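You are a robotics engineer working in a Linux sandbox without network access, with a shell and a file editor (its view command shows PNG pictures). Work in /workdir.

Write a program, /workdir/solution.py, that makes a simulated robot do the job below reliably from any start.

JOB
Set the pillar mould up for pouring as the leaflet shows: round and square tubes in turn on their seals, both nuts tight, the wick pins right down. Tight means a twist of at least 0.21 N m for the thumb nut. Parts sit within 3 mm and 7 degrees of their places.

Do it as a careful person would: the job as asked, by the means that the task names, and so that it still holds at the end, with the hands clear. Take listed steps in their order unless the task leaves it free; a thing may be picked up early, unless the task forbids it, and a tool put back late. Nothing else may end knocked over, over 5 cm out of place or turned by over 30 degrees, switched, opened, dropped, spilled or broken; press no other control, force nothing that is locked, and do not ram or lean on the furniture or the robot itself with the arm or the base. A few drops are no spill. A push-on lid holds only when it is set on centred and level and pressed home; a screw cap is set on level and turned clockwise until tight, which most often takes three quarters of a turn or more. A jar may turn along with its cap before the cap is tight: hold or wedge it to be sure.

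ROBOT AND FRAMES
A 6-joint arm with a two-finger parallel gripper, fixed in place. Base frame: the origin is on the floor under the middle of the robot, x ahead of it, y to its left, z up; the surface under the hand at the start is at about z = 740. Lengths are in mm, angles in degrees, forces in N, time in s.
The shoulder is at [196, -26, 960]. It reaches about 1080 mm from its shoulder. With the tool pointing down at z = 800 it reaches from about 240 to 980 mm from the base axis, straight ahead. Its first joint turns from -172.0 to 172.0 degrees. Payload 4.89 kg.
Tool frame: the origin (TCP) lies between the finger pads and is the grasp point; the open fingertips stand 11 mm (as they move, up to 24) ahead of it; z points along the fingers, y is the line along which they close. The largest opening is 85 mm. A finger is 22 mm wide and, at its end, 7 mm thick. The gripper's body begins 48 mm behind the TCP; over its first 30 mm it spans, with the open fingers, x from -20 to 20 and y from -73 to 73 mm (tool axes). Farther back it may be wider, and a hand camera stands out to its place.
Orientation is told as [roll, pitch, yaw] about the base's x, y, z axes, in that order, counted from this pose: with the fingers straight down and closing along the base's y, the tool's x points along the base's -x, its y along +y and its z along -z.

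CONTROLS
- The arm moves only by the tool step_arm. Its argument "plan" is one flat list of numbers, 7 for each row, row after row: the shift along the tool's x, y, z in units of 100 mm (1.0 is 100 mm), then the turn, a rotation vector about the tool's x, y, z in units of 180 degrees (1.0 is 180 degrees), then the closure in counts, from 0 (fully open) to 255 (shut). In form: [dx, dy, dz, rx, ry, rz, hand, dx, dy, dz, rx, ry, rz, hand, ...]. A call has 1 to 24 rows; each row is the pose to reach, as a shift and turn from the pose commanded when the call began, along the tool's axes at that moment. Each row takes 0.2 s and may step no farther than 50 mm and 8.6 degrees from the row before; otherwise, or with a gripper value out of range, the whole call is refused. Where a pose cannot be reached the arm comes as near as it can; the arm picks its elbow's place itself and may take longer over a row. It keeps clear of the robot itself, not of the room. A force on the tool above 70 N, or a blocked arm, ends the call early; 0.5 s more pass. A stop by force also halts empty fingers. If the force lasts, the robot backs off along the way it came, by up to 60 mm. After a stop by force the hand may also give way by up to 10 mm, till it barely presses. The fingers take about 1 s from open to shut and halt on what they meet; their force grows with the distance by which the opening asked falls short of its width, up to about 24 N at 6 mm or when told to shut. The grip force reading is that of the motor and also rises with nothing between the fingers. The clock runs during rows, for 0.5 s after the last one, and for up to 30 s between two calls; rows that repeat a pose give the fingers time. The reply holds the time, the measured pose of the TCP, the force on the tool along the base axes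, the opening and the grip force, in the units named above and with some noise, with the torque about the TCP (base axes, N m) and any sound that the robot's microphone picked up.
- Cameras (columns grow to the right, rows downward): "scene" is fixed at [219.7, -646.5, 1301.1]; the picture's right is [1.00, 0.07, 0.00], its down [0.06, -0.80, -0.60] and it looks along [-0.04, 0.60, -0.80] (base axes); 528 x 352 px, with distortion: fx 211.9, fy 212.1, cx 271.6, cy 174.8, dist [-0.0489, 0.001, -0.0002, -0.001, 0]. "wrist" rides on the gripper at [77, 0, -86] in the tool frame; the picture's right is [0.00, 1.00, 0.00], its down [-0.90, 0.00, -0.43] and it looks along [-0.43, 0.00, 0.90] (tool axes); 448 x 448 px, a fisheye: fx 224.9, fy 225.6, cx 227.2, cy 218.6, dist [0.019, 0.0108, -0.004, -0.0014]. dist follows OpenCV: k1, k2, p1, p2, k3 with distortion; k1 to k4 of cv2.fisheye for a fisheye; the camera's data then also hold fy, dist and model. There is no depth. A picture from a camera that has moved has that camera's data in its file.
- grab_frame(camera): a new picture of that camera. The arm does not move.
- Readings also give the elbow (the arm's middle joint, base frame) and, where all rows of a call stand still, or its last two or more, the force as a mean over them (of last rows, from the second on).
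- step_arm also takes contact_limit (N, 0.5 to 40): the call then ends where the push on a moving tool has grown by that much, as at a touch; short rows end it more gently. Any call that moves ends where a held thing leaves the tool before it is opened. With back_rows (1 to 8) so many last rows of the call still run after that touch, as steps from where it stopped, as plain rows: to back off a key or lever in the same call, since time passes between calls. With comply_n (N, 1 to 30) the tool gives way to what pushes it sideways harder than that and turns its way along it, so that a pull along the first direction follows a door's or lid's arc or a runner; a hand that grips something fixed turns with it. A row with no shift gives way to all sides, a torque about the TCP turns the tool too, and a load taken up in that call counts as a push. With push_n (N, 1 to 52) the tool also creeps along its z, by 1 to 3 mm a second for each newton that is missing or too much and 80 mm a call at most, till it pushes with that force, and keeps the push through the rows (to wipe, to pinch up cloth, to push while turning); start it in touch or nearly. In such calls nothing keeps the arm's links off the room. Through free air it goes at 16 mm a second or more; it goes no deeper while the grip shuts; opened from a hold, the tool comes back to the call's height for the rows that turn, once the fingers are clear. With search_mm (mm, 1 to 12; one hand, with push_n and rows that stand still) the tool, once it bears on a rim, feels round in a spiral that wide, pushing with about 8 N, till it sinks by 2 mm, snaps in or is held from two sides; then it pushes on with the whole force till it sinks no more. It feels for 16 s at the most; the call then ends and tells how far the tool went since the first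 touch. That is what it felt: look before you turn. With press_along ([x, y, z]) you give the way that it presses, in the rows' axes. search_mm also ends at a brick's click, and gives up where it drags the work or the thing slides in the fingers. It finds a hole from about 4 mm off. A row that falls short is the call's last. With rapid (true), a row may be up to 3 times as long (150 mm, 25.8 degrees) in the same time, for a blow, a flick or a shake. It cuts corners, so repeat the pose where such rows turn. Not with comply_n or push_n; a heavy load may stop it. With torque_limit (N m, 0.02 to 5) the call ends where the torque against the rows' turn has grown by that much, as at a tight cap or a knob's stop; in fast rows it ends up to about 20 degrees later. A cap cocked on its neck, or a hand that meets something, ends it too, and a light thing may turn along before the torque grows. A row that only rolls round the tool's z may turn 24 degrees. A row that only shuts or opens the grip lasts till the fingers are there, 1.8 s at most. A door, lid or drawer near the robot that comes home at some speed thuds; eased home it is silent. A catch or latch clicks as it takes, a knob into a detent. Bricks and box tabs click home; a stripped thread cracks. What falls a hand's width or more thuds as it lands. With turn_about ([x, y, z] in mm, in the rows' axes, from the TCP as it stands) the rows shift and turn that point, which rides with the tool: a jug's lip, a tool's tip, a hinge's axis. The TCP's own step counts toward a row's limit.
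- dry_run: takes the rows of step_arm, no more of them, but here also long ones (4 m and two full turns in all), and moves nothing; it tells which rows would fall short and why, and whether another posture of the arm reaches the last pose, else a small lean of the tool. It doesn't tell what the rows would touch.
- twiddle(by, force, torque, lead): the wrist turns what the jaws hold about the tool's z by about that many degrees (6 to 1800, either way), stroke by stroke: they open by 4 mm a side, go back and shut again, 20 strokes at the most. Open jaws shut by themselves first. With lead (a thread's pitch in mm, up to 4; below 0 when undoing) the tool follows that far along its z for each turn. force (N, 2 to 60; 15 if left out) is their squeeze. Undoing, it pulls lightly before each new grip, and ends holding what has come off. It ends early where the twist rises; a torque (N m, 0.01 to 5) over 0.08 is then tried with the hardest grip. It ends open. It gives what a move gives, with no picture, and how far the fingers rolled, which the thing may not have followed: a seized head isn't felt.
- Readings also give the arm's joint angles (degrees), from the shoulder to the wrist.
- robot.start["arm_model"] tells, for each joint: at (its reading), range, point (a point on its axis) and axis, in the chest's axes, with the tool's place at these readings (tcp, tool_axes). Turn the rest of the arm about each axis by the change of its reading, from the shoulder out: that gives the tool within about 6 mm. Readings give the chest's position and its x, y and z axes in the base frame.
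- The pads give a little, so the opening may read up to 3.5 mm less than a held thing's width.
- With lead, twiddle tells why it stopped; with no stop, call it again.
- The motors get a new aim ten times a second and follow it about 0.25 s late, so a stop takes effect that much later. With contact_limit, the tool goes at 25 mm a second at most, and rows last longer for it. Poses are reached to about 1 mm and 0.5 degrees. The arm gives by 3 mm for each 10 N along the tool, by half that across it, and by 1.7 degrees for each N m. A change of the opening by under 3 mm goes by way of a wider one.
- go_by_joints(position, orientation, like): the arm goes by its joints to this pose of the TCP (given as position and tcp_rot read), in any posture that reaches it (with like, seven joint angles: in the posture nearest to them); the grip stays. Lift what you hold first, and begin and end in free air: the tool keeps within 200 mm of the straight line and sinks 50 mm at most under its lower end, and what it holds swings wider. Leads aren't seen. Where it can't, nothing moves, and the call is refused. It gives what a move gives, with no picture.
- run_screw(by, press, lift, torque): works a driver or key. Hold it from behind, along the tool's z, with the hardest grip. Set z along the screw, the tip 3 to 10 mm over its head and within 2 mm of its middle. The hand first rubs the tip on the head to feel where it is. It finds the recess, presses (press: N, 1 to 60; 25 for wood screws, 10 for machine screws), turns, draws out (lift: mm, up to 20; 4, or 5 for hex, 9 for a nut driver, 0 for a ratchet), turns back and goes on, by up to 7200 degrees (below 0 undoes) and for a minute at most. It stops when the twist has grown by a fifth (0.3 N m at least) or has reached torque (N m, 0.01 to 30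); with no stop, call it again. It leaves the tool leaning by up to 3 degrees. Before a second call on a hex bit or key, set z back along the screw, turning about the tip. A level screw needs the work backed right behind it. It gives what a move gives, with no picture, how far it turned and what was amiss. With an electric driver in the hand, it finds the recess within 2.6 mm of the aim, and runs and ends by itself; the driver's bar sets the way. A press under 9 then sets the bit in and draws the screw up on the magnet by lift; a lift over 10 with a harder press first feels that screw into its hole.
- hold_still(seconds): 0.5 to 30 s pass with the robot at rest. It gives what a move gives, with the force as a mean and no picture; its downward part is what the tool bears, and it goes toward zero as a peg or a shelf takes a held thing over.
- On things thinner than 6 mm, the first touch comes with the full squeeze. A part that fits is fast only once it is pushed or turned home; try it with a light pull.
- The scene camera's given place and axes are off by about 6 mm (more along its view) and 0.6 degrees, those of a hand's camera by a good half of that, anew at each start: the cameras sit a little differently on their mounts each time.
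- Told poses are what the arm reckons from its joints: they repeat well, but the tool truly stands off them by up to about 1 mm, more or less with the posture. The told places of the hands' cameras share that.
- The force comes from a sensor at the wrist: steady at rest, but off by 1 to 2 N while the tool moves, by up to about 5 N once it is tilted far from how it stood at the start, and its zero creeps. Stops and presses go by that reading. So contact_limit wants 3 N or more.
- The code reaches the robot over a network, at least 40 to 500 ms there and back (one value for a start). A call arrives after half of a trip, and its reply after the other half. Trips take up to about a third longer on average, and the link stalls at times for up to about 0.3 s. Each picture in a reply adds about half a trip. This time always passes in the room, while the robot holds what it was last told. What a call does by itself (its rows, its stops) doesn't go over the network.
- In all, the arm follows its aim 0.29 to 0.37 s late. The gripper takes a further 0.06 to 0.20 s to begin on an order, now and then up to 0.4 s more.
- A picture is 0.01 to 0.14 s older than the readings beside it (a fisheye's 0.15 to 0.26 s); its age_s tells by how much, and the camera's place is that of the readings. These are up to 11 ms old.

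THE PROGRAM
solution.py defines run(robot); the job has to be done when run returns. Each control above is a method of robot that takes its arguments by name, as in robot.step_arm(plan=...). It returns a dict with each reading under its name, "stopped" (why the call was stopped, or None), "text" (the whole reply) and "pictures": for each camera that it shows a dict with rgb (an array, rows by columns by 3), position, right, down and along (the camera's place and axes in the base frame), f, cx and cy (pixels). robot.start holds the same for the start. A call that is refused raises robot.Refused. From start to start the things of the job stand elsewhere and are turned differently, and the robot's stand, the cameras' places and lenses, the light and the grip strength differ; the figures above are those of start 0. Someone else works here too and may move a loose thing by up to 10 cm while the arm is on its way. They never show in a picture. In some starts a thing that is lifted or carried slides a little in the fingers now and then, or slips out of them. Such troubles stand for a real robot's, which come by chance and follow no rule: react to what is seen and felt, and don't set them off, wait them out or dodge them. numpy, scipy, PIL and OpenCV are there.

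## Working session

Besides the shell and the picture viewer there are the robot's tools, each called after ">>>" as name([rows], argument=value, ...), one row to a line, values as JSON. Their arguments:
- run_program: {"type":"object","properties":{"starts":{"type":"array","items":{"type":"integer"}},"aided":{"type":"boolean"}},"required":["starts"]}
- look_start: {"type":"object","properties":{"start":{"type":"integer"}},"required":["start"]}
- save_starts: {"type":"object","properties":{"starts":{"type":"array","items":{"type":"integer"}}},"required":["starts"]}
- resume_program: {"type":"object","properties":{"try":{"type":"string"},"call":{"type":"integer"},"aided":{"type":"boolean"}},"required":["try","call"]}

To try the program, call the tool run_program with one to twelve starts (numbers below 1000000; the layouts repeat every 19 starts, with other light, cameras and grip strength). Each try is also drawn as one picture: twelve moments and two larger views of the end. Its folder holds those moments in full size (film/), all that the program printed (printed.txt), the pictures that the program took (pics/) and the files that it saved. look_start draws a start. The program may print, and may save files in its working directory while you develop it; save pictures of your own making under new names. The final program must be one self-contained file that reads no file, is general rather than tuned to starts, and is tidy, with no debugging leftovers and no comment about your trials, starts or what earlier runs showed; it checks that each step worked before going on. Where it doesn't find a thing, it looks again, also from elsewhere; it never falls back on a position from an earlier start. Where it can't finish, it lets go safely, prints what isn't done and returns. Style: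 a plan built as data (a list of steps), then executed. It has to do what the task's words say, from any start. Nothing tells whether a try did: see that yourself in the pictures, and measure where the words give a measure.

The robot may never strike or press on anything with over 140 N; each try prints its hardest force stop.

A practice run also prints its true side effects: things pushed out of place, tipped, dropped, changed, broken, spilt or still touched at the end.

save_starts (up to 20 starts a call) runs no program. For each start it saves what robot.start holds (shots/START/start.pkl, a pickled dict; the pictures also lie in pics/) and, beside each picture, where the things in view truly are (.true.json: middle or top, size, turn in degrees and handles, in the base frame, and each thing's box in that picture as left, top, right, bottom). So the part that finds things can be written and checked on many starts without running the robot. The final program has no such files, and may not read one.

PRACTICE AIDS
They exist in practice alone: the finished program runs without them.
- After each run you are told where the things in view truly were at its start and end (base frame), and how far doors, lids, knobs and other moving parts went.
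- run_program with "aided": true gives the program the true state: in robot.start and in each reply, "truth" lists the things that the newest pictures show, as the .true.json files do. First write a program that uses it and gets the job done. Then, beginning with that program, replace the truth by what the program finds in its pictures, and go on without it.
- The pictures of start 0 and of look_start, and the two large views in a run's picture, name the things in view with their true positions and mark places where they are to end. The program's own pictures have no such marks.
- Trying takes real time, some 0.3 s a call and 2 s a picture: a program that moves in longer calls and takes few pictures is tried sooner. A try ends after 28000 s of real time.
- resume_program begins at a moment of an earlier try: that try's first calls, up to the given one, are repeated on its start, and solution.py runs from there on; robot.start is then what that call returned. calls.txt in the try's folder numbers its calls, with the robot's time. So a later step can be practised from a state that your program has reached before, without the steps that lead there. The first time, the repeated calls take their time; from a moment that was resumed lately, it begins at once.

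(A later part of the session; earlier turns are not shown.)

View /workdir/v/home031.png

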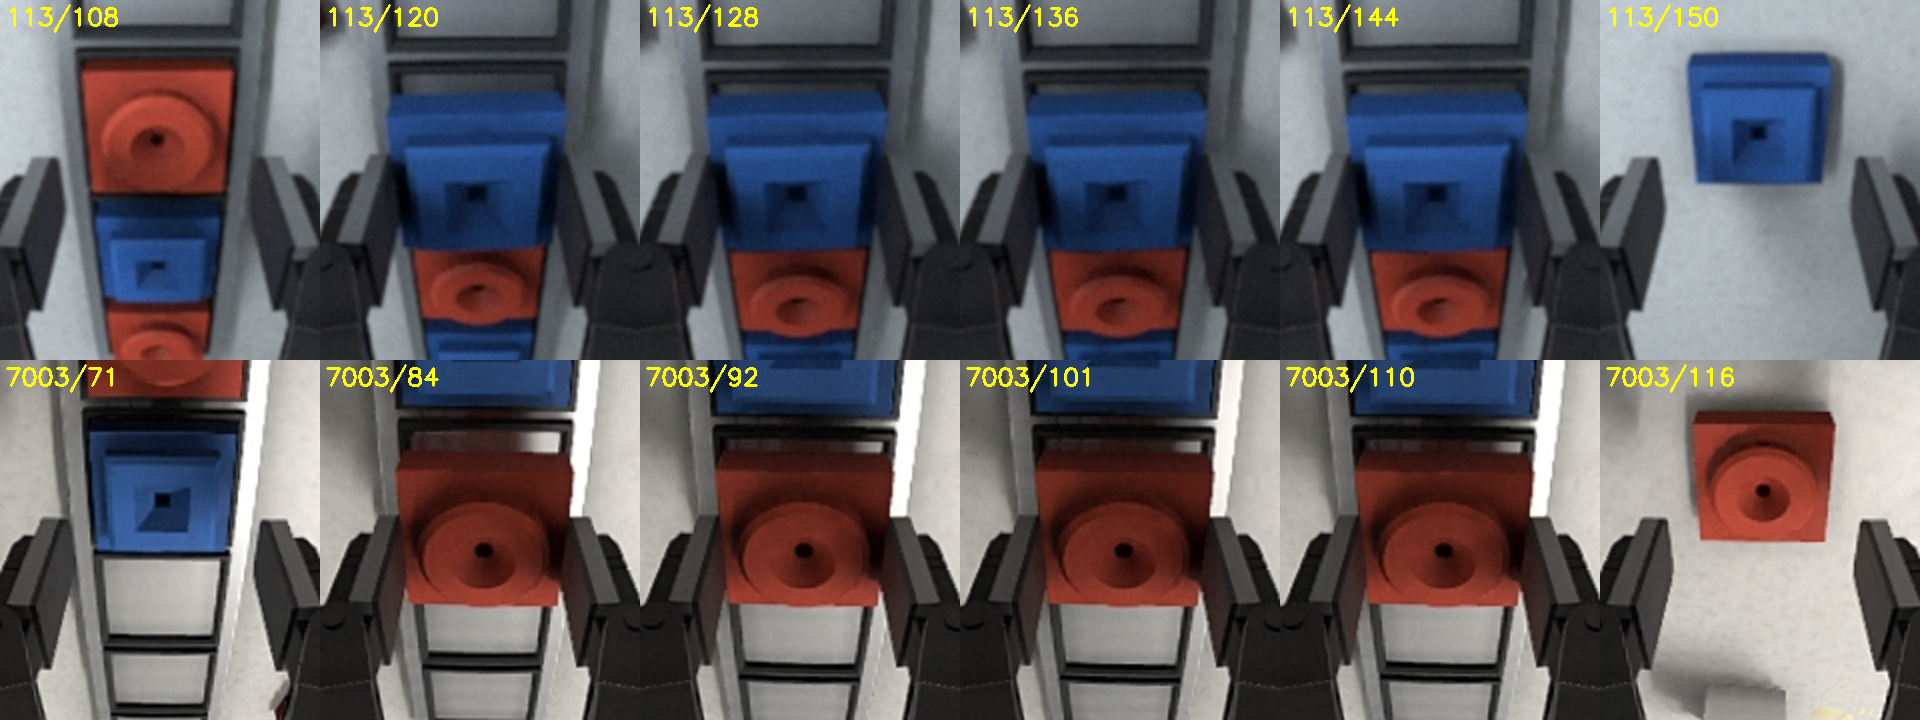

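>>> run_program(starts=[20011,31337,47120,58213,123456,234567,345678,456789,567890,678901,789012,999999])

```text
start 20011: the program ran to its end; ended at 966 s after 458 calls; force stops 0; side effects: none; picture: runs/032_start20011/film.png
truly, at the start (base frame, mm): mould base middle [593.0, -398.0, 800.0], turned -135.0 degrees; round mould seal middle [633.0, -220.0, 750.0], turned 56.0 degrees; round mould tube middle [678.0, -114.0, 772.0], turned 98.0 degrees; wick pin middle [305.0, -555.0, 799.0], turned -139.0 degrees; square mould seal middle [519.0, -274.0, 750.0], turned -9.0 degrees; square mould tube middle [794.0, -193.0, 772.0], turned -51.0 degrees; wick pin middle [332.0, -589.0, 799.0], turned -139.0 degrees; round mould seal middle [494.0, -367.0, 750.0], turned 89.0 degrees; round mould tube middle [764.0, -35.0, 772.0], turned -113.0 degrees; wick pin middle [364.0, -623.0, 799.0], turned -139.0 degrees; square mould seal middle [351.0, -361.0, 750.0], turned -135.0 degrees; square mould tube middle [889.0, -250.0, 772.0], turned -68.0 degrees; wick pin middle [391.0, -657.0, 799.0], turned -139.0 degrees; round mould seal middle [420.0, -302.0, 750.0], turned -83.0 degrees; round mould tube middle [814.0, -315.0, 772.0], turned 42.0 degrees; wick pin middle [421.0, -690.0, 799.0], turned -139.0 degrees
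truly, at the end (base frame, mm): mould base middle [593.0, -398.0, 800.0], turned -135.0 degrees; round mould seal middle [593.0, -399.0, 764.0], turned 46.0 degrees; round mould tube middle [593.0, -399.0, 799.0], turned 68.0 degrees; wick pin middle [634.0, -357.0, 811.0], turned -105.0 degrees; square mould seal middle [552.0, -440.0, 764.0], turned 45.0 degrees; square mould tube middle [552.0, -440.0, 799.0], turned -45.0 degrees; wick pin middle [512.0, -481.0, 811.0], turned -120.0 degrees; round mould seal middle [511.0, -481.0, 764.0], turned 135.0 degrees; round mould tube middle [674.0, -316.0, 799.0], turned -142.0 degrees; wick pin middle [552.0, -440.0, 811.0], turned -120.0 degrees; square mould seal middle [633.0, -357.0, 764.0], turned -135.0 degrees; square mould tube middle [633.0, -358.0, 799.0], turned -45.0 degrees; wick pin middle [593.0, -399.0, 811.0], turned -120.0 degrees; round mould seal middle [674.0, -316.0, 764.0], turned -45.0 degrees; round mould tube middle [512.0, -481.0, 799.0], turned 42.0 degrees; wick pin middle [675.0, -316.0, 811.0], turned -105.0 degrees
put the nuts on: stopped in row 8: the held thing left the tool; the commanded pose is now the measured one
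The mould is set up.

start 31337: the program ran to its end; ended at 1089 s after 526 calls; force stops 0; side effects: none; picture: runs/032_start31337/film.png
truly, at the start (base frame, mm): mould base middle [634.0, -437.0, 800.0], turned -119.0 degrees; round mould seal middle [645.0, -237.0, 750.0], turned -112.0 degrees; round mould tube middle [679.0, -115.0, 772.0], turned -93.0 degrees; wick pin middle [331.0, -604.0, 799.0], turned -134.0 degrees; square mould seal middle [602.0, -293.0, 750.0], turned -135.0 degrees; square mould tube middle [753.0, -248.0, 772.0], turned -150.0 degrees; wick pin middle [361.0, -635.0, 799.0], turned -134.0 degrees; round mould seal middle [465.0, -434.0, 750.0], turned -40.0 degrees; round mould tube middle [778.0, -160.0, 772.0], turned -128.0 degrees; wick pin middle [396.0, -667.0, 799.0], turned -134.0 degrees; square mould seal middle [355.0, -461.0, 750.0], turned 74.0 degrees; square mould tube middle [972.0, -427.0, 772.0], turned -161.0 degrees; wick pin middle [426.0, -698.0, 799.0], turned -134.0 degrees; round mould seal middle [481.0, -312.0, 750.0], turned -27.0 degrees; round mould tube middle [832.0, -308.0, 772.0], turned 15.0 degrees; wick pin middle [460.0, -728.0, 799.0], turned -134.0 degrees
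truly, at the end (base frame, mm): mould base middle [634.0, -437.0, 800.0], turned -119.0 degrees; round mould seal middle [635.0, -437.0, 764.0], turned -120.0 degrees; round mould tube middle [692.0, -336.0, 799.0], turned -108.0 degrees; wick pin middle [691.0, -335.0, 811.0], turned -86.0 degrees; square mould seal middle [606.0, -488.0, 764.0], turned -119.0 degrees; square mould tube middle [606.0, -488.0, 799.0], turned -119.0 degrees; wick pin middle [634.0, -437.0, 811.0], turned -105.0 degrees; round mould seal middle [578.0, -538.0, 764.0], turned -29.0 degrees; round mould tube middle [634.0, -438.0, 799.0], turned -142.0 degrees; wick pin middle [606.0, -487.0, 811.0], turned -104.0 degrees; square mould seal middle [662.0, -387.0, 764.0], turned 151.0 degrees; square mould tube middle [663.0, -387.0, 799.0], turned -119.0 degrees; wick pin middle [578.0, -538.0, 811.0], turned -105.0 degrees; round mould seal middle [691.0, -336.0, 764.0], turned -30.0 degrees; round mould tube middle [578.0, -538.0, 799.0], turned 16.0 degrees; wick pin middle [663.0, -386.0, 811.0], turned -105.0 degrees
fit the seals: the square seal is not between the fingers
fit the tubes: the hand met something on its way to the square tube
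fit the tubes: the square tube is not between the fingers
fit the tubes: the square tube is not between the fingers
The mould is set up.

start 47120: the program ran to its end; ended at 1020 s after 476 calls; force stops 0; side effects: none; picture: runs/032_start47120/film.png
truly, at the start (base frame, mm): mould base middle [482.0, -385.0, 800.0], turned -135.0 degrees; round mould seal middle [600.0, -137.0, 750.0], turned 9.0 degrees; round mould tube middle [653.0, -62.0, 772.0], turned -34.0 degrees; wick pin middle [252.0, -532.0, 799.0], turned -139.0 degrees; square mould seal middle [486.0, -252.0, 750.0], turned -37.0 degrees; square mould tube middle [648.0, -203.0, 772.0], turned -136.0 degrees; wick pin middle [279.0, -566.0, 799.0], turned -139.0 degrees; round mould seal middle [360.0, -340.0, 750.0], turned 20.0 degrees; round mould tube middle [737.0, -151.0, 772.0], turned 92.0 degrees; wick pin middle [311.0, -600.0, 799.0], turned -139.0 degrees; square mould seal middle [286.0, -378.0, 750.0], turned -32.0 degrees; square mould tube middle [802.0, -346.0, 772.0], turned 35.0 degrees; wick pin middle [338.0, -634.0, 799.0], turned -139.0 degrees; round mould seal middle [442.0, -308.0, 750.0], turned -125.0 degrees; round mould tube middle [702.0, -252.0, 772.0], turned -111.0 degrees; wick pin middle [369.0, -667.0, 799.0], turned -139.0 degrees
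truly, at the end (base frame, mm): mould base middle [482.0, -385.0, 800.0], turned -135.0 degrees; round mould seal middle [564.0, -304.0, 764.0], turned -45.0 degrees; round mould tube middle [564.0, -305.0, 799.0], turned -79.0 degrees; wick pin middle [440.0, -426.0, 811.0], turned -121.0 degrees; square mould seal middle [440.0, -426.0, 764.0], turned -45.0 degrees; square mould tube middle [441.0, -427.0, 799.0], turned 135.0 degrees; wick pin middle [399.0, -467.0, 811.0], turned -121.0 degrees; round mould seal middle [481.0, -386.0, 764.0], turned 45.0 degrees; round mould tube middle [482.0, -386.0, 799.0], turned 46.0 degrees; wick pin middle [482.0, -386.0, 811.0], turned -120.0 degrees; square mould seal middle [523.0, -345.0, 764.0], turned 45.0 degrees; square mould tube middle [522.0, -344.0, 799.0], turned -45.0 degrees; wick pin middle [523.0, -345.0, 811.0], turned -120.0 degrees; round mould seal middle [399.0, -467.0, 764.0], turned -136.0 degrees; round mould tube middle [399.0, -468.0, 799.0], turned -142.0 degrees; wick pin middle [564.0, -304.0, 811.0], turned -105.0 degrees
fit the seals: the square seal is not between the fingers
The mould is set up.

start 58213: the program ran to its end; ended at 1011 s after 451 calls; force stops 0; side effects: none; picture: runs/032_start58213/film.png
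truly, at the start (base frame, mm): mould base middle [632.0, -372.0, 800.0], turned -137.0 degrees; round mould seal middle [707.0, -87.0, 750.0], turned 89.0 degrees; round mould tube middle [754.0, 31.0, 772.0], turned 142.0 degrees; wick pin middle [384.0, -580.0, 799.0], turned -134.0 degrees; square mould seal middle [556.0, -179.0, 750.0], turned 107.0 degrees; square mould tube middle [640.0, -214.0, 772.0], turned -143.0 degrees; wick pin middle [414.0, -611.0, 799.0], turned -134.0 degrees; round mould seal middle [452.0, -290.0, 750.0], turned 84.0 degrees; round mould tube middle [790.0, -130.0, 772.0], turned -68.0 degrees; wick pin middle [449.0, -643.0, 799.0], turned -134.0 degrees; square mould seal middle [496.0, -357.0, 750.0], turned -70.0 degrees; square mould tube middle [900.0, -217.0, 772.0], turned -162.0 degrees; wick pin middle [478.0, -674.0, 799.0], turned -134.0 degrees; round mould seal middle [600.0, -289.0, 750.0], turned -137.0 degrees; round mould tube middle [855.0, -290.0, 772.0], turned -118.0 degrees; wick pin middle [512.0, -704.0, 799.0], turned -134.0 degrees
truly, at the end (base frame, mm): mould base middle [633.0, -372.0, 800.0], turned -137.0 degrees; round mould seal middle [717.0, -293.0, 764.0], turned 133.0 degrees; round mould tube middle [717.0, -293.0, 799.0], turned 110.0 degrees; wick pin middle [590.0, -413.0, 811.0], turned -122.0 degrees; square mould seal middle [675.0, -333.0, 764.0], turned 133.0 degrees; square mould tube middle [590.0, -413.0, 799.0], turned -137.0 degrees; wick pin middle [548.0, -452.0, 811.0], turned -122.0 degrees; round mould seal middle [632.0, -373.0, 764.0], turned 133.0 degrees; round mould tube middle [633.0, -372.0, 799.0], turned -100.0 degrees; wick pin middle [633.0, -373.0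, 811.0], turned -122.0 degrees; square mould seal middle [590.0, -412.0, 764.0], turned -47.0 degrees; square mould tube middle [675.0, -332.0, 799.0], turned -137.0 degrees; wick pin middle [675.0, -333.0, 811.0], turned -106.0 degrees; round mould seal middle [548.0, -452.0, 764.0], turned -137.0 degrees; round mould tube middle [548.0, -452.0, 799.0], turned -119.0 degrees; wick pin middle [717.0, -293.0, 811.0], turned -107.0 degrees
fit the tubes: the round tube is not between the fingers
The mould is set up.

start 123456: the program ran to its end; ended at 935 s after 431 calls; force stops 0; side effects: none; picture: runs/032_start123456/film.png
truly, at the start (base frame, mm): mould base middle [490.0, -365.0, 800.0], turned -143.0 degrees; round mould seal middle [502.0, -84.0, 750.0], turned -132.0 degrees; round mould tube middle [652.0, 59.0, 772.0], turned -63.0 degrees; wick pin middle [216.0, -524.0, 799.0], turned -140.0 degrees; square mould seal middle [421.0, -198.0, 750.0], turned -62.0 degrees; square mould tube middle [616.0, -133.0, 772.0], turned -141.0 degrees; wick pin middle [242.0, -558.0, 799.0], turned -140.0 degrees; round mould seal middle [332.0, -244.0, 750.0], turned -161.0 degrees; round mould tube middle [693.0, -149.0, 772.0], turned -65.0 degrees; wick pin middle [274.0, -592.0, 799.0], turned -140.0 degrees; square mould seal middle [277.0, -316.0, 750.0], turned 176.0 degrees; square mould tube middle [733.0, -300.0, 772.0], turned -24.0 degrees; wick pin middle [301.0, -627.0, 799.0], turned -140.0 degrees; round mould seal middle [391.0, -299.0, 750.0], turned -155.0 degrees; round mould tube middle [656.0, -209.0, 772.0], turned -124.0 degrees; wick pin middle [331.0, -660.0, 799.0], turned -140.0 degrees
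truly, at the end (base frame, mm): mould base middle [490.0, -365.0, 800.0], turned -143.0 degrees; round mould seal middle [582.0, -295.0, 764.0], turned -143.0 degrees; round mould tube middle [582.0, -295.0, 799.0], turned -101.0 degrees; wick pin middle [490.0, -365.0, 811.0], turned -113.0 degrees; square mould seal middle [443.0, -400.0, 764.0], turned -53.0 degrees; square mould tube middle [536.0, -330.0, 799.0], turned -143.0 degrees; wick pin middle [444.0, -400.0, 811.0], turned -113.0 degrees; round mould seal middle [490.0, -365.0, 764.0], turned -143.0 degrees; round mould tube middle [490.0, -365.0, 799.0], turned -103.0 degrees; wick pin middle [397.0, -435.0, 811.0], turned -128.0 degrees; square mould seal middle [536.0, -330.0, 764.0], turned -143.0 degrees; square mould tube middle [443.0, -400.0, 799.0], turned -53.0 degrees; wick pin middle [536.0, -331.0, 811.0], turned -113.0 degrees; round mould seal middle [397.0, -435.0, 764.0], turned -143.0 degrees; round mould tube middle [397.0, -436.0, 799.0], turned -131.0 degrees; wick pin middle [582.0, -295.0, 811.0], turned -113.0 degrees
The mould is set up.

start 234567: the program ran to its end; ended at 1216 s after 536 calls; force stops 0; side effects: none; picture: runs/032_start234567/film.png
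truly, at the start (base frame, mm): mould base middle [600.0, -450.0, 800.0], turned -127.0 degrees; round mould seal middle [555.0, -229.0, 750.0], turned 67.0 degrees; round mould tube middle [727.0, -165.0, 772.0], turned -141.0 degrees; wick pin middle [230.0, -574.0, 799.0], turned -124.0 degrees; square mould seal middle [476.0, -409.0, 750.0], turned -167.0 degrees; square mould tube middle [666.0, -242.0, 772.0], turned -123.0 degrees; wick pin middle [264.0, -600.0, 799.0], turned -124.0 degrees; round mould seal middle [404.0, -350.0, 750.0], turned -149.0 degrees; round mould tube middle [850.0, -252.0, 772.0], turned -80.0 degrees; wick pin middle [304.0, -625.0, 799.0], turned -124.0 degrees; square mould seal middle [397.0, -460.0, 750.0], turned -106.0 degrees; square mould tube middle [845.0, -413.0, 772.0], turned -84.0 degrees; wick pin middle [339.0, -650.0, 799.0], turned -124.0 degrees; round mould seal middle [448.0, -291.0, 750.0], turned -117.0 degrees; round mould tube middle [753.0, -234.0, 772.0], turned -139.0 degrees; wick pin middle [377.0, -674.0, 799.0], turned -124.0 degrees
truly, at the end (base frame, mm): mould base middle [600.0, -450.0, 800.0], turned -127.0 degrees; round mould seal middle [530.0, -542.0, 764.0], turned 53.0 degrees; round mould tube middle [600.0, -450.0, 799.0], turned -161.0 degrees; wick pin middle [635.0, -403.0, 811.0], turned -83.0 degrees; square mould seal middle [565.0, -496.0, 764.0], turned -127.0 degrees; square mould tube middle [565.0, -496.0, 799.0], turned -127.0 degrees; wick pin middle [670.0, -357.0, 811.0], turned -93.0 degrees; round mould seal middle [600.0, -450.0, 764.0], turned -127.0 degrees; round mould tube middle [670.0, -357.0, 799.0], turned -101.0 degrees; wick pin middle [600.0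, -450.0, 811.0], turned -97.0 degrees; square mould seal middle [635.0, -404.0, 764.0], turned -37.0 degrees; square mould tube middle [634.0, -403.0, 799.0], turned -127.0 degrees; wick pin middle [565.0, -496.0, 811.0], turned -97.0 degrees; round mould seal middle [670.0, -357.0, 764.0], turned -127.0 degrees; round mould tube middle [530.0, -542.0, 799.0], turned -145.0 degrees; wick pin middle [530.0, -542.0, 811.0], turned -97.0 degrees
fit the wick pins: stopped in row 1: the held thing left the tool; the commanded pose is now the measured one
The mould is set up.

start 345678: the program ran to its end; ended at 1016 s after 469 calls; force stops 0; side effects: none; picture: runs/032_start345678/film.png
truly, at the start (base frame, mm): mould base middle [751.0, -345.0, 800.0], turned -132.0 degrees; round mould seal middle [742.0, -205.0, 750.0], turned 127.0 degrees; round mould tube middle [918.0, -10.0, 772.0], turned 169.0 degrees; wick pin middle [531.0, -530.0, 799.0], turned -134.0 degrees; square mould seal middle [632.0, -163.0, 750.0], turned 96.0 degrees; square mould tube middle [792.0, -88.0, 772.0], turned -39.0 degrees; wick pin middle [561.0, -561.0, 799.0], turned -134.0 degrees; round mould seal middle [582.0, -294.0, 750.0], turned 122.0 degrees; round mould tube middle [889.0, -86.0, 772.0], turned -88.0 degrees; wick pin middle [596.0, -592.0, 799.0], turned -134.0 degrees; square mould seal middle [485.0, -322.0, 750.0], turned 28.0 degrees; square mould tube middle [1092.0, -185.0, 772.0], turned -133.0 degrees; wick pin middle [626.0, -624.0, 799.0], turned -134.0 degrees; round mould seal middle [646.0, -259.0, 750.0], turned -133.0 degrees; round mould tube middle [968.0, -168.0, 772.0], turned -3.0 degrees; clamp bar middle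 [908.0, -329.0, 747.0], turned -137.0 degrees
truly, at the end (base frame, mm): mould base middle [751.0, -345.0, 800.0], turned -132.0 degrees; round mould seal middle [751.0, -346.0, 764.0], turned 138.0 degrees; round mould tube middle [751.0, -346.0, 799.0], turned 143.0 degrees; wick pin middle [713.0, -388.0, 811.0], turned -117.0 degrees; square mould seal middle [713.0, -389.0, 764.0], turned 138.0 degrees; square mould tube middle [713.0, -389.0, 799.0], turned -42.0 degrees; wick pin middle [675.0, -432.0, 811.0], turned -132.0 degrees; round mould seal middle [828.0, -259.0, 764.0], turned 138.0 degrees; round mould tube middle [675.0, -433.0, 799.0], turned -130.0 degrees; wick pin middle [751.0, -345.0, 811.0], turned -117.0 degrees; square mould seal middle [790.0, -302.0, 764.0], turned 49.0 degrees; square mould tube middle [790.0, -302.0, 799.0], turned -131.0 degrees; wick pin middle [790.0, -301.0, 811.0], turned -116.0 degrees; round mould seal middle [674.0, -432.0, 764.0], turned -131.0 degrees; round mould tube middle [828.0, -258.0, 799.0], turned -14.0 degrees; wick pin middle [828.0, -258.0, 811.0], turned -117.0 degrees
fit the tubes: the round tube is not between the fingers
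The mould is set up.

start 456789: the program ran to its end; ended at 1075 s after 448 calls; force stops 0; side effects: none; picture: runs/032_start456789/film.png
truly, at the start (base frame, mm): mould base middle [694.0, -455.0, 800.0], turned -142.0 degrees; round mould seal middle [717.0, -257.0, 750.0], turned -143.0 degrees; round mould tube middle [886.0, -165.0, 772.0], turned -65.0 degrees; wick pin middle [441.0, -576.0, 799.0], turned -139.0 degrees; square mould seal middle [641.0, -214.0, 750.0], turned 109.0 degrees; square mould tube middle [825.0, -232.0, 772.0], turned -163.0 degrees; wick pin middle [468.0, -610.0, 799.0], turned -139.0 degrees; round mould seal middle [549.0, -344.0, 750.0], turned -102.0 degrees; round mould tube middle [950.0, -235.0, 772.0], turned 101.0 degrees; wick pin middle [499.0, -644.0, 799.0], turned -139.0 degrees; square mould seal middle [449.0, -402.0, 750.0], turned -56.0 degrees; square mould tube middle [1021.0, -294.0, 772.0], turned 91.0 degrees; wick pin middle [526.0, -678.0, 799.0], turned -139.0 degrees; round mould seal middle [642.0, -364.0, 750.0], turned 67.0 degrees; round mould tube middle [879.0, -285.0, 772.0], turned -20.0 degrees; wick pin middle [557.0, -711.0, 799.0], turned -139.0 degrees
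truly, at the end (base frame, mm): mould base middle [694.0, -456.0, 800.0], turned -142.0 degrees; round mould seal middle [785.0, -385.0, 764.0], turned -142.0 degrees; round mould tube middle [694.0, -456.0, 799.0], turned -87.0 degrees; wick pin middle [740.0, -420.0, 811.0], turned -112.0 degrees; square mould seal middle [740.0, -420.0, 764.0], turned 128.0 degrees; square mould tube middle [649.0, -491.0, 799.0], turned -142.0 degrees; wick pin middle [649.0, -492.0, 811.0], turned -127.0 degrees; round mould seal middle [694.0, -456.0, 764.0], turned -52.0 degrees; round mould tube middle [785.0, -385.0, 799.0], turned 79.0 degrees; wick pin middle [603.0, -527.0, 811.0], turned -126.0 degrees; square mould seal middle [648.0, -491.0, 764.0], turned -52.0 degrees; square mould tube middle [740.0, -420.0, 799.0], turned 128.0 degrees; wick pin middle [694.0, -456.0, 811.0], turned -127.0 degrees; round mould seal middle [603.0, -527.0, 764.0], turned 38.0 degrees; round mould tube middle [603.0, -527.0, 799.0], turned 18.0 degrees; wick pin middle [786.0, -385.0, 811.0], turned -112.0 degrees
The mould is set up.

start 567890: the program ran to its end; ended at 895 s after 447 calls; force stops 0; side effects: none; picture: runs/032_start567890/film.png
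truly, at the start (base frame, mm): mould base middle [688.0, -286.0, 800.0], turned -138.0 degrees; round mould seal middle [663.0, -170.0, 750.0], turned -119.0 degrees; round mould tube middle [763.0, -77.0, 772.0], turned 132.0 degrees; wick pin middle [477.0, -516.0, 799.0], turned -134.0 degrees; square mould seal middle [593.0, -93.0, 750.0], turned -80.0 degrees; square mould tube middle [695.0, -41.0, 772.0], turned -142.0 degrees; wick pin middle [507.0, -548.0, 799.0], turned -134.0 degrees; round mould seal middle [481.0, -234.0, 750.0], turned 108.0 degrees; round mould tube middle [926.0, -53.0, 772.0], turned -99.0 degrees; wick pin middle [542.0, -579.0, 799.0], turned -134.0 degrees; square mould seal middle [514.0, -331.0, 750.0], turned -79.0 degrees; square mould tube middle [966.0, -108.0, 772.0], turned -132.0 degrees; wick pin middle [572.0, -610.0, 799.0], turned -134.0 degrees; round mould seal middle [579.0, -225.0, 750.0], turned -68.0 degrees; round mould tube middle [904.0, -168.0, 772.0], turned 142.0 degrees; wick pin middle [605.0, -640.0, 799.0], turned -134.0 degrees
truly, at the end (base frame, mm): mould base middle [688.0, -286.0, 800.0], turned -138.0 degrees; round mould seal middle [602.0, -363.0, 764.0], turned -138.0 degrees; round mould tube middle [602.0, -363.0, 799.0], turned 129.0 degrees; wick pin middle [602.0, -363.0, 811.0], turned -124.0 degrees; square mould seal middle [731.0, -247.0, 764.0], turned -138.0 degrees; square mould tube middle [645.0, -324.0, 799.0], turned -139.0 degrees; wick pin middle [645.0, -323.0, 811.0], turned -123.0 degrees; round mould seal middle [775.0, -208.0, 764.0], turned -138.0 degrees; round mould tube middle [775.0, -209.0, 799.0], turned -147.0 degrees; wick pin middle [689.0, -285.0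, 811.0], turned -108.0 degrees; square mould seal middle [645.0, -324.0, 764.0], turned -138.0 degrees; square mould tube middle [731.0, -247.0, 799.0], turned 132.0 degrees; wick pin middle [732.0, -247.0, 811.0], turned -108.0 degrees; round mould seal middle [689.0, -285.0, 764.0], turned -138.0 degrees; round mould tube middle [689.0, -285.0, 799.0], turned 124.0 degrees; wick pin middle [775.0, -208.0, 811.0], turned -109.0 degrees
fit the tubes: the square tube is not between the fingers
The mould is set up.

start 678901: the program ran to its end; ended at 1133 s after 469 calls; force stops 0; side effects: none; picture: runs/032_start678901/film.png
truly, at the start (base frame, mm): mould base middle [600.0, -450.0, 800.0], turned -127.0 degrees; round mould seal middle [555.0, -229.0, 750.0], turned 67.0 degrees; round mould tube middle [727.0, -165.0, 772.0], turned -141.0 degrees; wick pin middle [230.0, -574.0, 799.0], turned -124.0 degrees; square mould seal middle [476.0, -409.0, 750.0], turned -167.0 degrees; square mould tube middle [666.0, -242.0, 772.0], turned -123.0 degrees; wick pin middle [264.0, -600.0, 799.0], turned -124.0 degrees; round mould seal middle [404.0, -350.0, 750.0], turned -149.0 degrees; round mould tube middle [850.0, -252.0, 772.0], turned -80.0 degrees; wick pin middle [304.0, -625.0, 799.0], turned -124.0 degrees; square mould seal middle [397.0, -460.0, 750.0], turned -106.0 degrees; square mould tube middle [845.0, -413.0, 772.0], turned -84.0 degrees; wick pin middle [339.0, -650.0, 799.0], turned -124.0 degrees; round mould seal middle [448.0, -291.0, 750.0], turned -117.0 degrees; round mould tube middle [753.0, -234.0, 772.0], turned -139.0 degrees; wick pin middle [377.0, -674.0, 799.0], turned -124.0 degrees
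truly, at the end (base frame, mm): mould base middle [600.0, -450.0, 800.0], turned -127.0 degrees; round mould seal middle [600.0, -450.0, 764.0], turned 53.0 degrees; round mould tube middle [600.0, -450.0, 799.0], turned -163.0 degrees; wick pin middle [635.0, -403.0, 811.0], turned -83.0 degrees; square mould seal middle [565.0, -496.0, 764.0], turned -127.0 degrees; square mould tube middle [565.0, -496.0, 799.0], turned -127.0 degrees; wick pin middle [670.0, -357.0, 811.0], turned -94.0 degrees; round mould seal middle [530.0, -542.0, 764.0], turned -128.0 degrees; round mould tube middle [670.0, -357.0, 799.0], turned -102.0 degrees; wick pin middle [600.0, -449.0, 811.0], turned -94.0 degrees; square mould seal middle [635.0, -404.0, 764.0], turned -37.0 degrees; square mould tube middle [635.0, -404.0, 799.0], turned -127.0 degrees; wick pin middle [564.0, -496.0, 811.0], turned -96.0 degrees; round mould seal middle [670.0, -358.0, 764.0], turned -127.0 degrees; round mould tube middle [530.0, -542.0, 799.0], turned -146.0 degrees; wick pin middle [530.0, -542.0, 811.0], turned -97.0 degrees
put the nuts on: the thumb nut is not between the fingers
fit the wick pins: stopped in row 22: the held thing left the tool; the commanded pose is now the measured one
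The mould is set up.

start 789012: the program ran to its end; ended at 1048 s after 428 calls; force stops 0; side effects: none; picture: runs/032_start789012/film.png
truly, at the start (base frame, mm): mould base middle [688.0, -285.0, 800.0], turned -138.0 degrees; round mould seal middle [663.0, -170.0, 750.0], turned -119.0 degrees; round mould tube middle [763.0, -77.0, 772.0], turned 132.0 degrees; wick pin middle [477.0, -516.0, 799.0], turned -134.0 degrees; square mould seal middle [593.0, -93.0, 750.0], turned -80.0 degrees; square mould tube middle [695.0, -41.0, 772.0], turned -142.0 degrees; wick pin middle [507.0, -547.0, 799.0], turned -134.0 degrees; round mould seal middle [481.0, -234.0, 750.0], turned 108.0 degrees; round mould tube middle [926.0, -52.0, 772.0], turned -99.0 degrees; wick pin middle [542.0, -579.0, 799.0], turned -134.0 degrees; square mould seal middle [514.0, -331.0, 750.0], turned -79.0 degrees; square mould tube middle [966.0, -108.0, 772.0], turned -132.0 degrees; wick pin middle [572.0, -610.0, 799.0], turned -134.0 degrees; round mould seal middle [579.0, -224.0, 750.0], turned -68.0 degrees; round mould tube middle [904.0, -168.0, 772.0], turned 142.0 degrees; wick pin middle [606.0, -640.0, 799.0], turned -134.0 degrees
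truly, at the end (base frame, mm): mould base middle [688.0, -285.0, 800.0], turned -138.0 degrees; round mould seal middle [602.0, -363.0, 764.0], turned -138.0 degrees; round mould tube middle [602.0, -363.0, 799.0], turned 129.0 degrees; wick pin middle [602.0, -363.0, 811.0], turned -124.0 degrees; square mould seal middle [731.0, -246.0, 764.0], turned -138.0 degrees; square mould tube middle [646.0, -324.0, 799.0], turned -138.0 degrees; wick pin middle [646.0, -324.0, 811.0], turned -123.0 degrees; round mould seal middle [775.0, -208.0, 764.0], turned -138.0 degrees; round mould tube middle [775.0, -208.0, 799.0], turned -147.0 degrees; wick pin middle [689.0, -285.0, 811.0], turned -108.0 degrees; square mould seal middle [646.0, -324.0, 764.0], turned -138.0 degrees; square mould tube middle [731.0, -247.0, 799.0], turned 132.0 degrees; wick pin middle [731.0, -247.0, 811.0], turned -108.0 degrees; round mould seal middle [688.0, -285.0, 764.0], turned -138.0 degrees; round mould tube middle [689.0, -285.0, 799.0], turned 124.0 degrees; wick pin middle [775.0, -208.0, 811.0], turned -109.0 degrees
The mould is set up.

start 999999: the program ran to its end; ended at 1175 s after 553 calls; force stops 0; side effects: none; picture: runs/032_start999999/film.png
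truly, at the start (base frame, mm): mould base middle [694.0, -456.0, 800.0], turned -142.0 degrees; round mould seal middle [717.0, -257.0, 750.0], turned -143.0 degrees; round mould tube middle [886.0, -165.0, 772.0], turned -65.0 degrees; wick pin middle [441.0, -576.0, 799.0], turned -139.0 degrees; square mould seal middle [641.0, -215.0, 750.0], turned 109.0 degrees; square mould tube middle [825.0, -232.0, 772.0], turned -163.0 degrees; wick pin middle [467.0, -610.0, 799.0], turned -139.0 degrees; round mould seal middle [549.0, -345.0, 750.0], turned -102.0 degrees; round mould tube middle [950.0, -236.0, 772.0], turned 101.0 degrees; wick pin middle [499.0, -644.0, 799.0], turned -139.0 degrees; square mould seal middle [449.0, -402.0, 750.0], turned -56.0 degrees; square mould tube middle [1021.0, -295.0, 772.0], turned 91.0 degrees; wick pin middle [526.0, -678.0, 799.0], turned -139.0 degrees; round mould seal middle [642.0, -364.0, 750.0], turned 67.0 degrees; round mould tube middle [879.0, -286.0, 772.0], turned -20.0 degrees; wick pin middle [557.0, -711.0, 799.0], turned -139.0 degrees
truly, at the end (base frame, mm): mould base middle [694.0, -456.0, 800.0], turned -142.0 degrees; round mould seal middle [602.0, -527.0, 764.0], turned -142.0 degrees; round mould tube middle [602.0, -527.0, 799.0], turned -102.0 degrees; wick pin middle [739.0, -420.0, 811.0], turned -112.0 degrees; square mould seal middle [739.0, -420.0, 764.0], turned 128.0 degrees; square mould tube middle [647.0, -491.0, 799.0], turned -142.0 degrees; wick pin middle [648.0, -492.0, 811.0], turned -127.0 degrees; round mould seal middle [693.0, -456.0, 764.0], turned -52.0 degrees; round mould tube middle [693.0, -456.0, 799.0], turned 79.0 degrees; wick pin middle [602.0, -527.0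, 811.0], turned -127.0 degrees; square mould seal middle [648.0, -491.0, 764.0], turned -52.0 degrees; square mould tube middle [739.0, -420.0, 799.0], turned 128.0 degrees; wick pin middle [694.0, -456.0, 811.0], turned -129.0 degrees; round mould seal middle [785.0, -384.0, 764.0], turned 128.0 degrees; round mould tube middle [785.0, -384.0, 799.0], turned -9.0 degrees; wick pin middle [785.0, -384.0, 811.0], turned -112.0 degrees
fit the seals: the round seal is not between the fingers
fit the seals: stopped in row 8: the held thing left the tool; the commanded pose is now the measured one
fit the seals: stopped in row 8: the held thing left the tool; the commanded pose is now the measured one
fit the tubes: stopped in row 9: the held thing left the tool; the commanded pose is now the measured one
The mould is set up.
```

```bash
cd /workdir && cmp solution.py dev/final_028.py && echo final-in-place
for p in "left the tool" "not between the fingers" "met something" "will not go home" "The mould is set up" "Not done"; do echo "$p: events $(cat runs/028_*/printed.txt runs/03[12]_*/printed.txt | grep -c "$p") tries $(grep -l "$p" runs/028_*/printed.txt runs/03[12]_*/printed.txt | wc -l)"; done; grep -c twiddle runs/032_*/calls.txt | sed 's/.*start//' | paste -sd' '; python3 - <<'E'
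import glob,cv2,json,numpy as np
ims=[]
for s in [20011, 31337, 47120, 58213, 123456, 234567, 345678, 456789, 567890, 678901, 789012, 999999]:
    d=f'/workdir/runs/032_start{s}'
    calls=[l.split() for l in open(d+'/calls.txt') if l[0].isdigit()]
    last=max(i for i,c in enumerate(calls) if c[3]=='twiddle')
    n=sum(c[3]=='grab_frame' for c in calls[last:])
    fs=sorted(glob.glob(d+'/pics/*_wrist.png'))
    im=cv2.imread(fs[-n+1])[60:330]; cv2.putText(im,str(s),(5,30),0,1,(0,0,255),2); ims.append(im)
cv2.imwrite('/workdir/v/end032.png',np.vstack([np.hstack(ims[i:i+4]) for i in range(0,12,4)]))
E
```

```text
final-in-place
left the tool: events 22 tries 12
not between the fingers: events 17 tries 15
met something: events 3 tries 3
will not go home: events 2 tries 2
The mould is set up: events 36 tries 36
Not done: events 0 tries 0
123456/calls.txt:4 20011/calls.txt:4 234567/calls.txt:4 31337/calls.txt:4 345678/calls.txt:4 456789/calls.txt:4 47120/calls.txt:4 567890/calls.txt:4 58213/calls.txt:5 678901/calls.txt:4 789012/calls.txt:4 999999/calls.txt:4
```

View /workdir/v/end032.png

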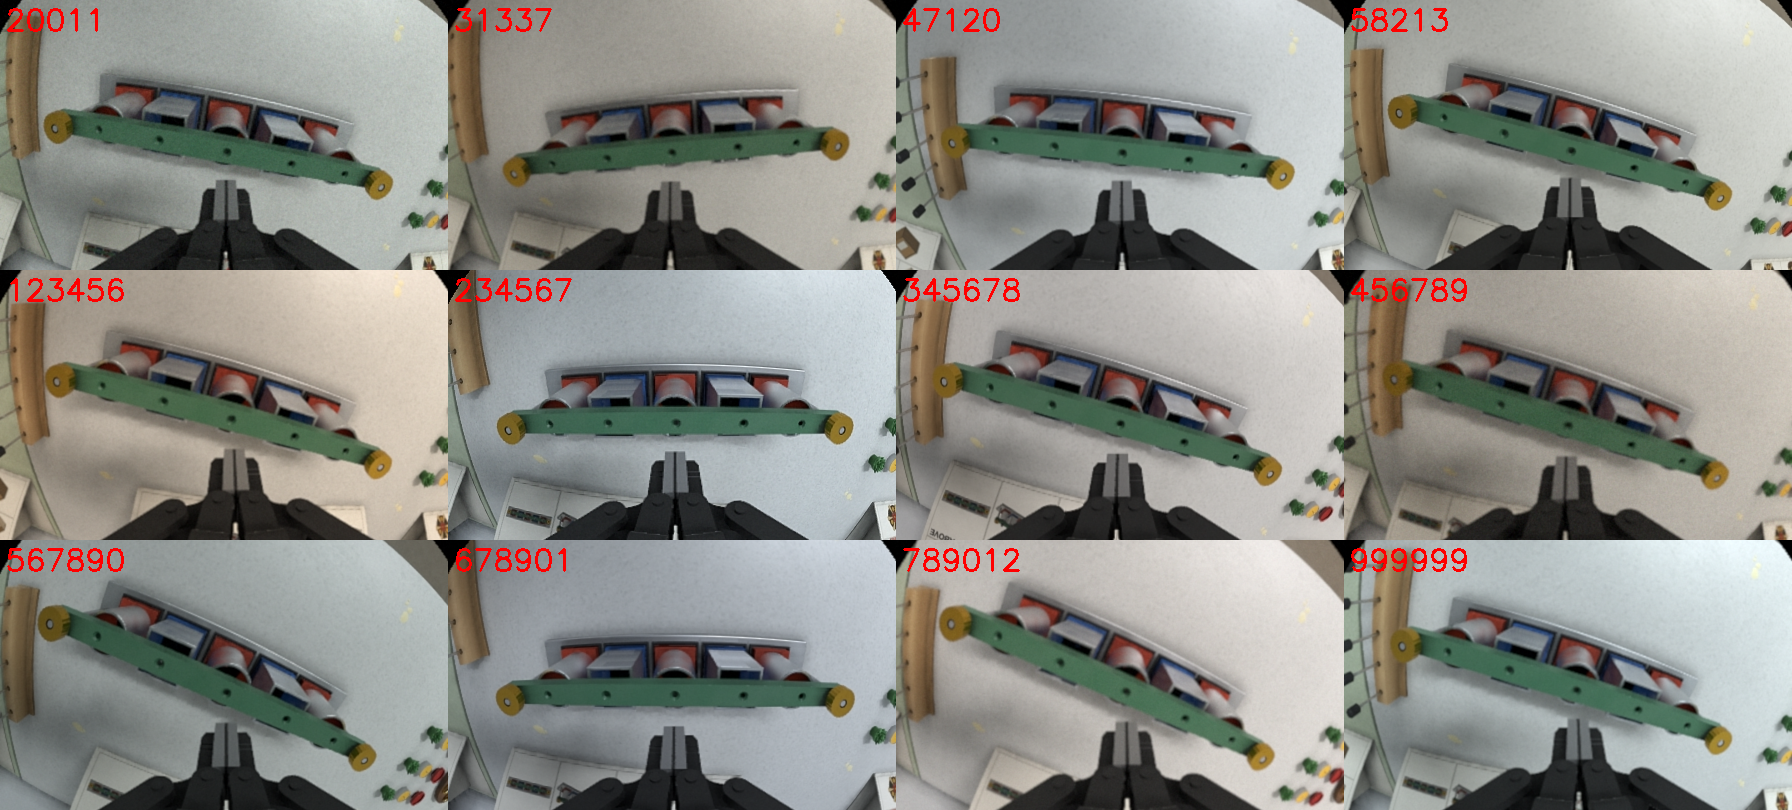

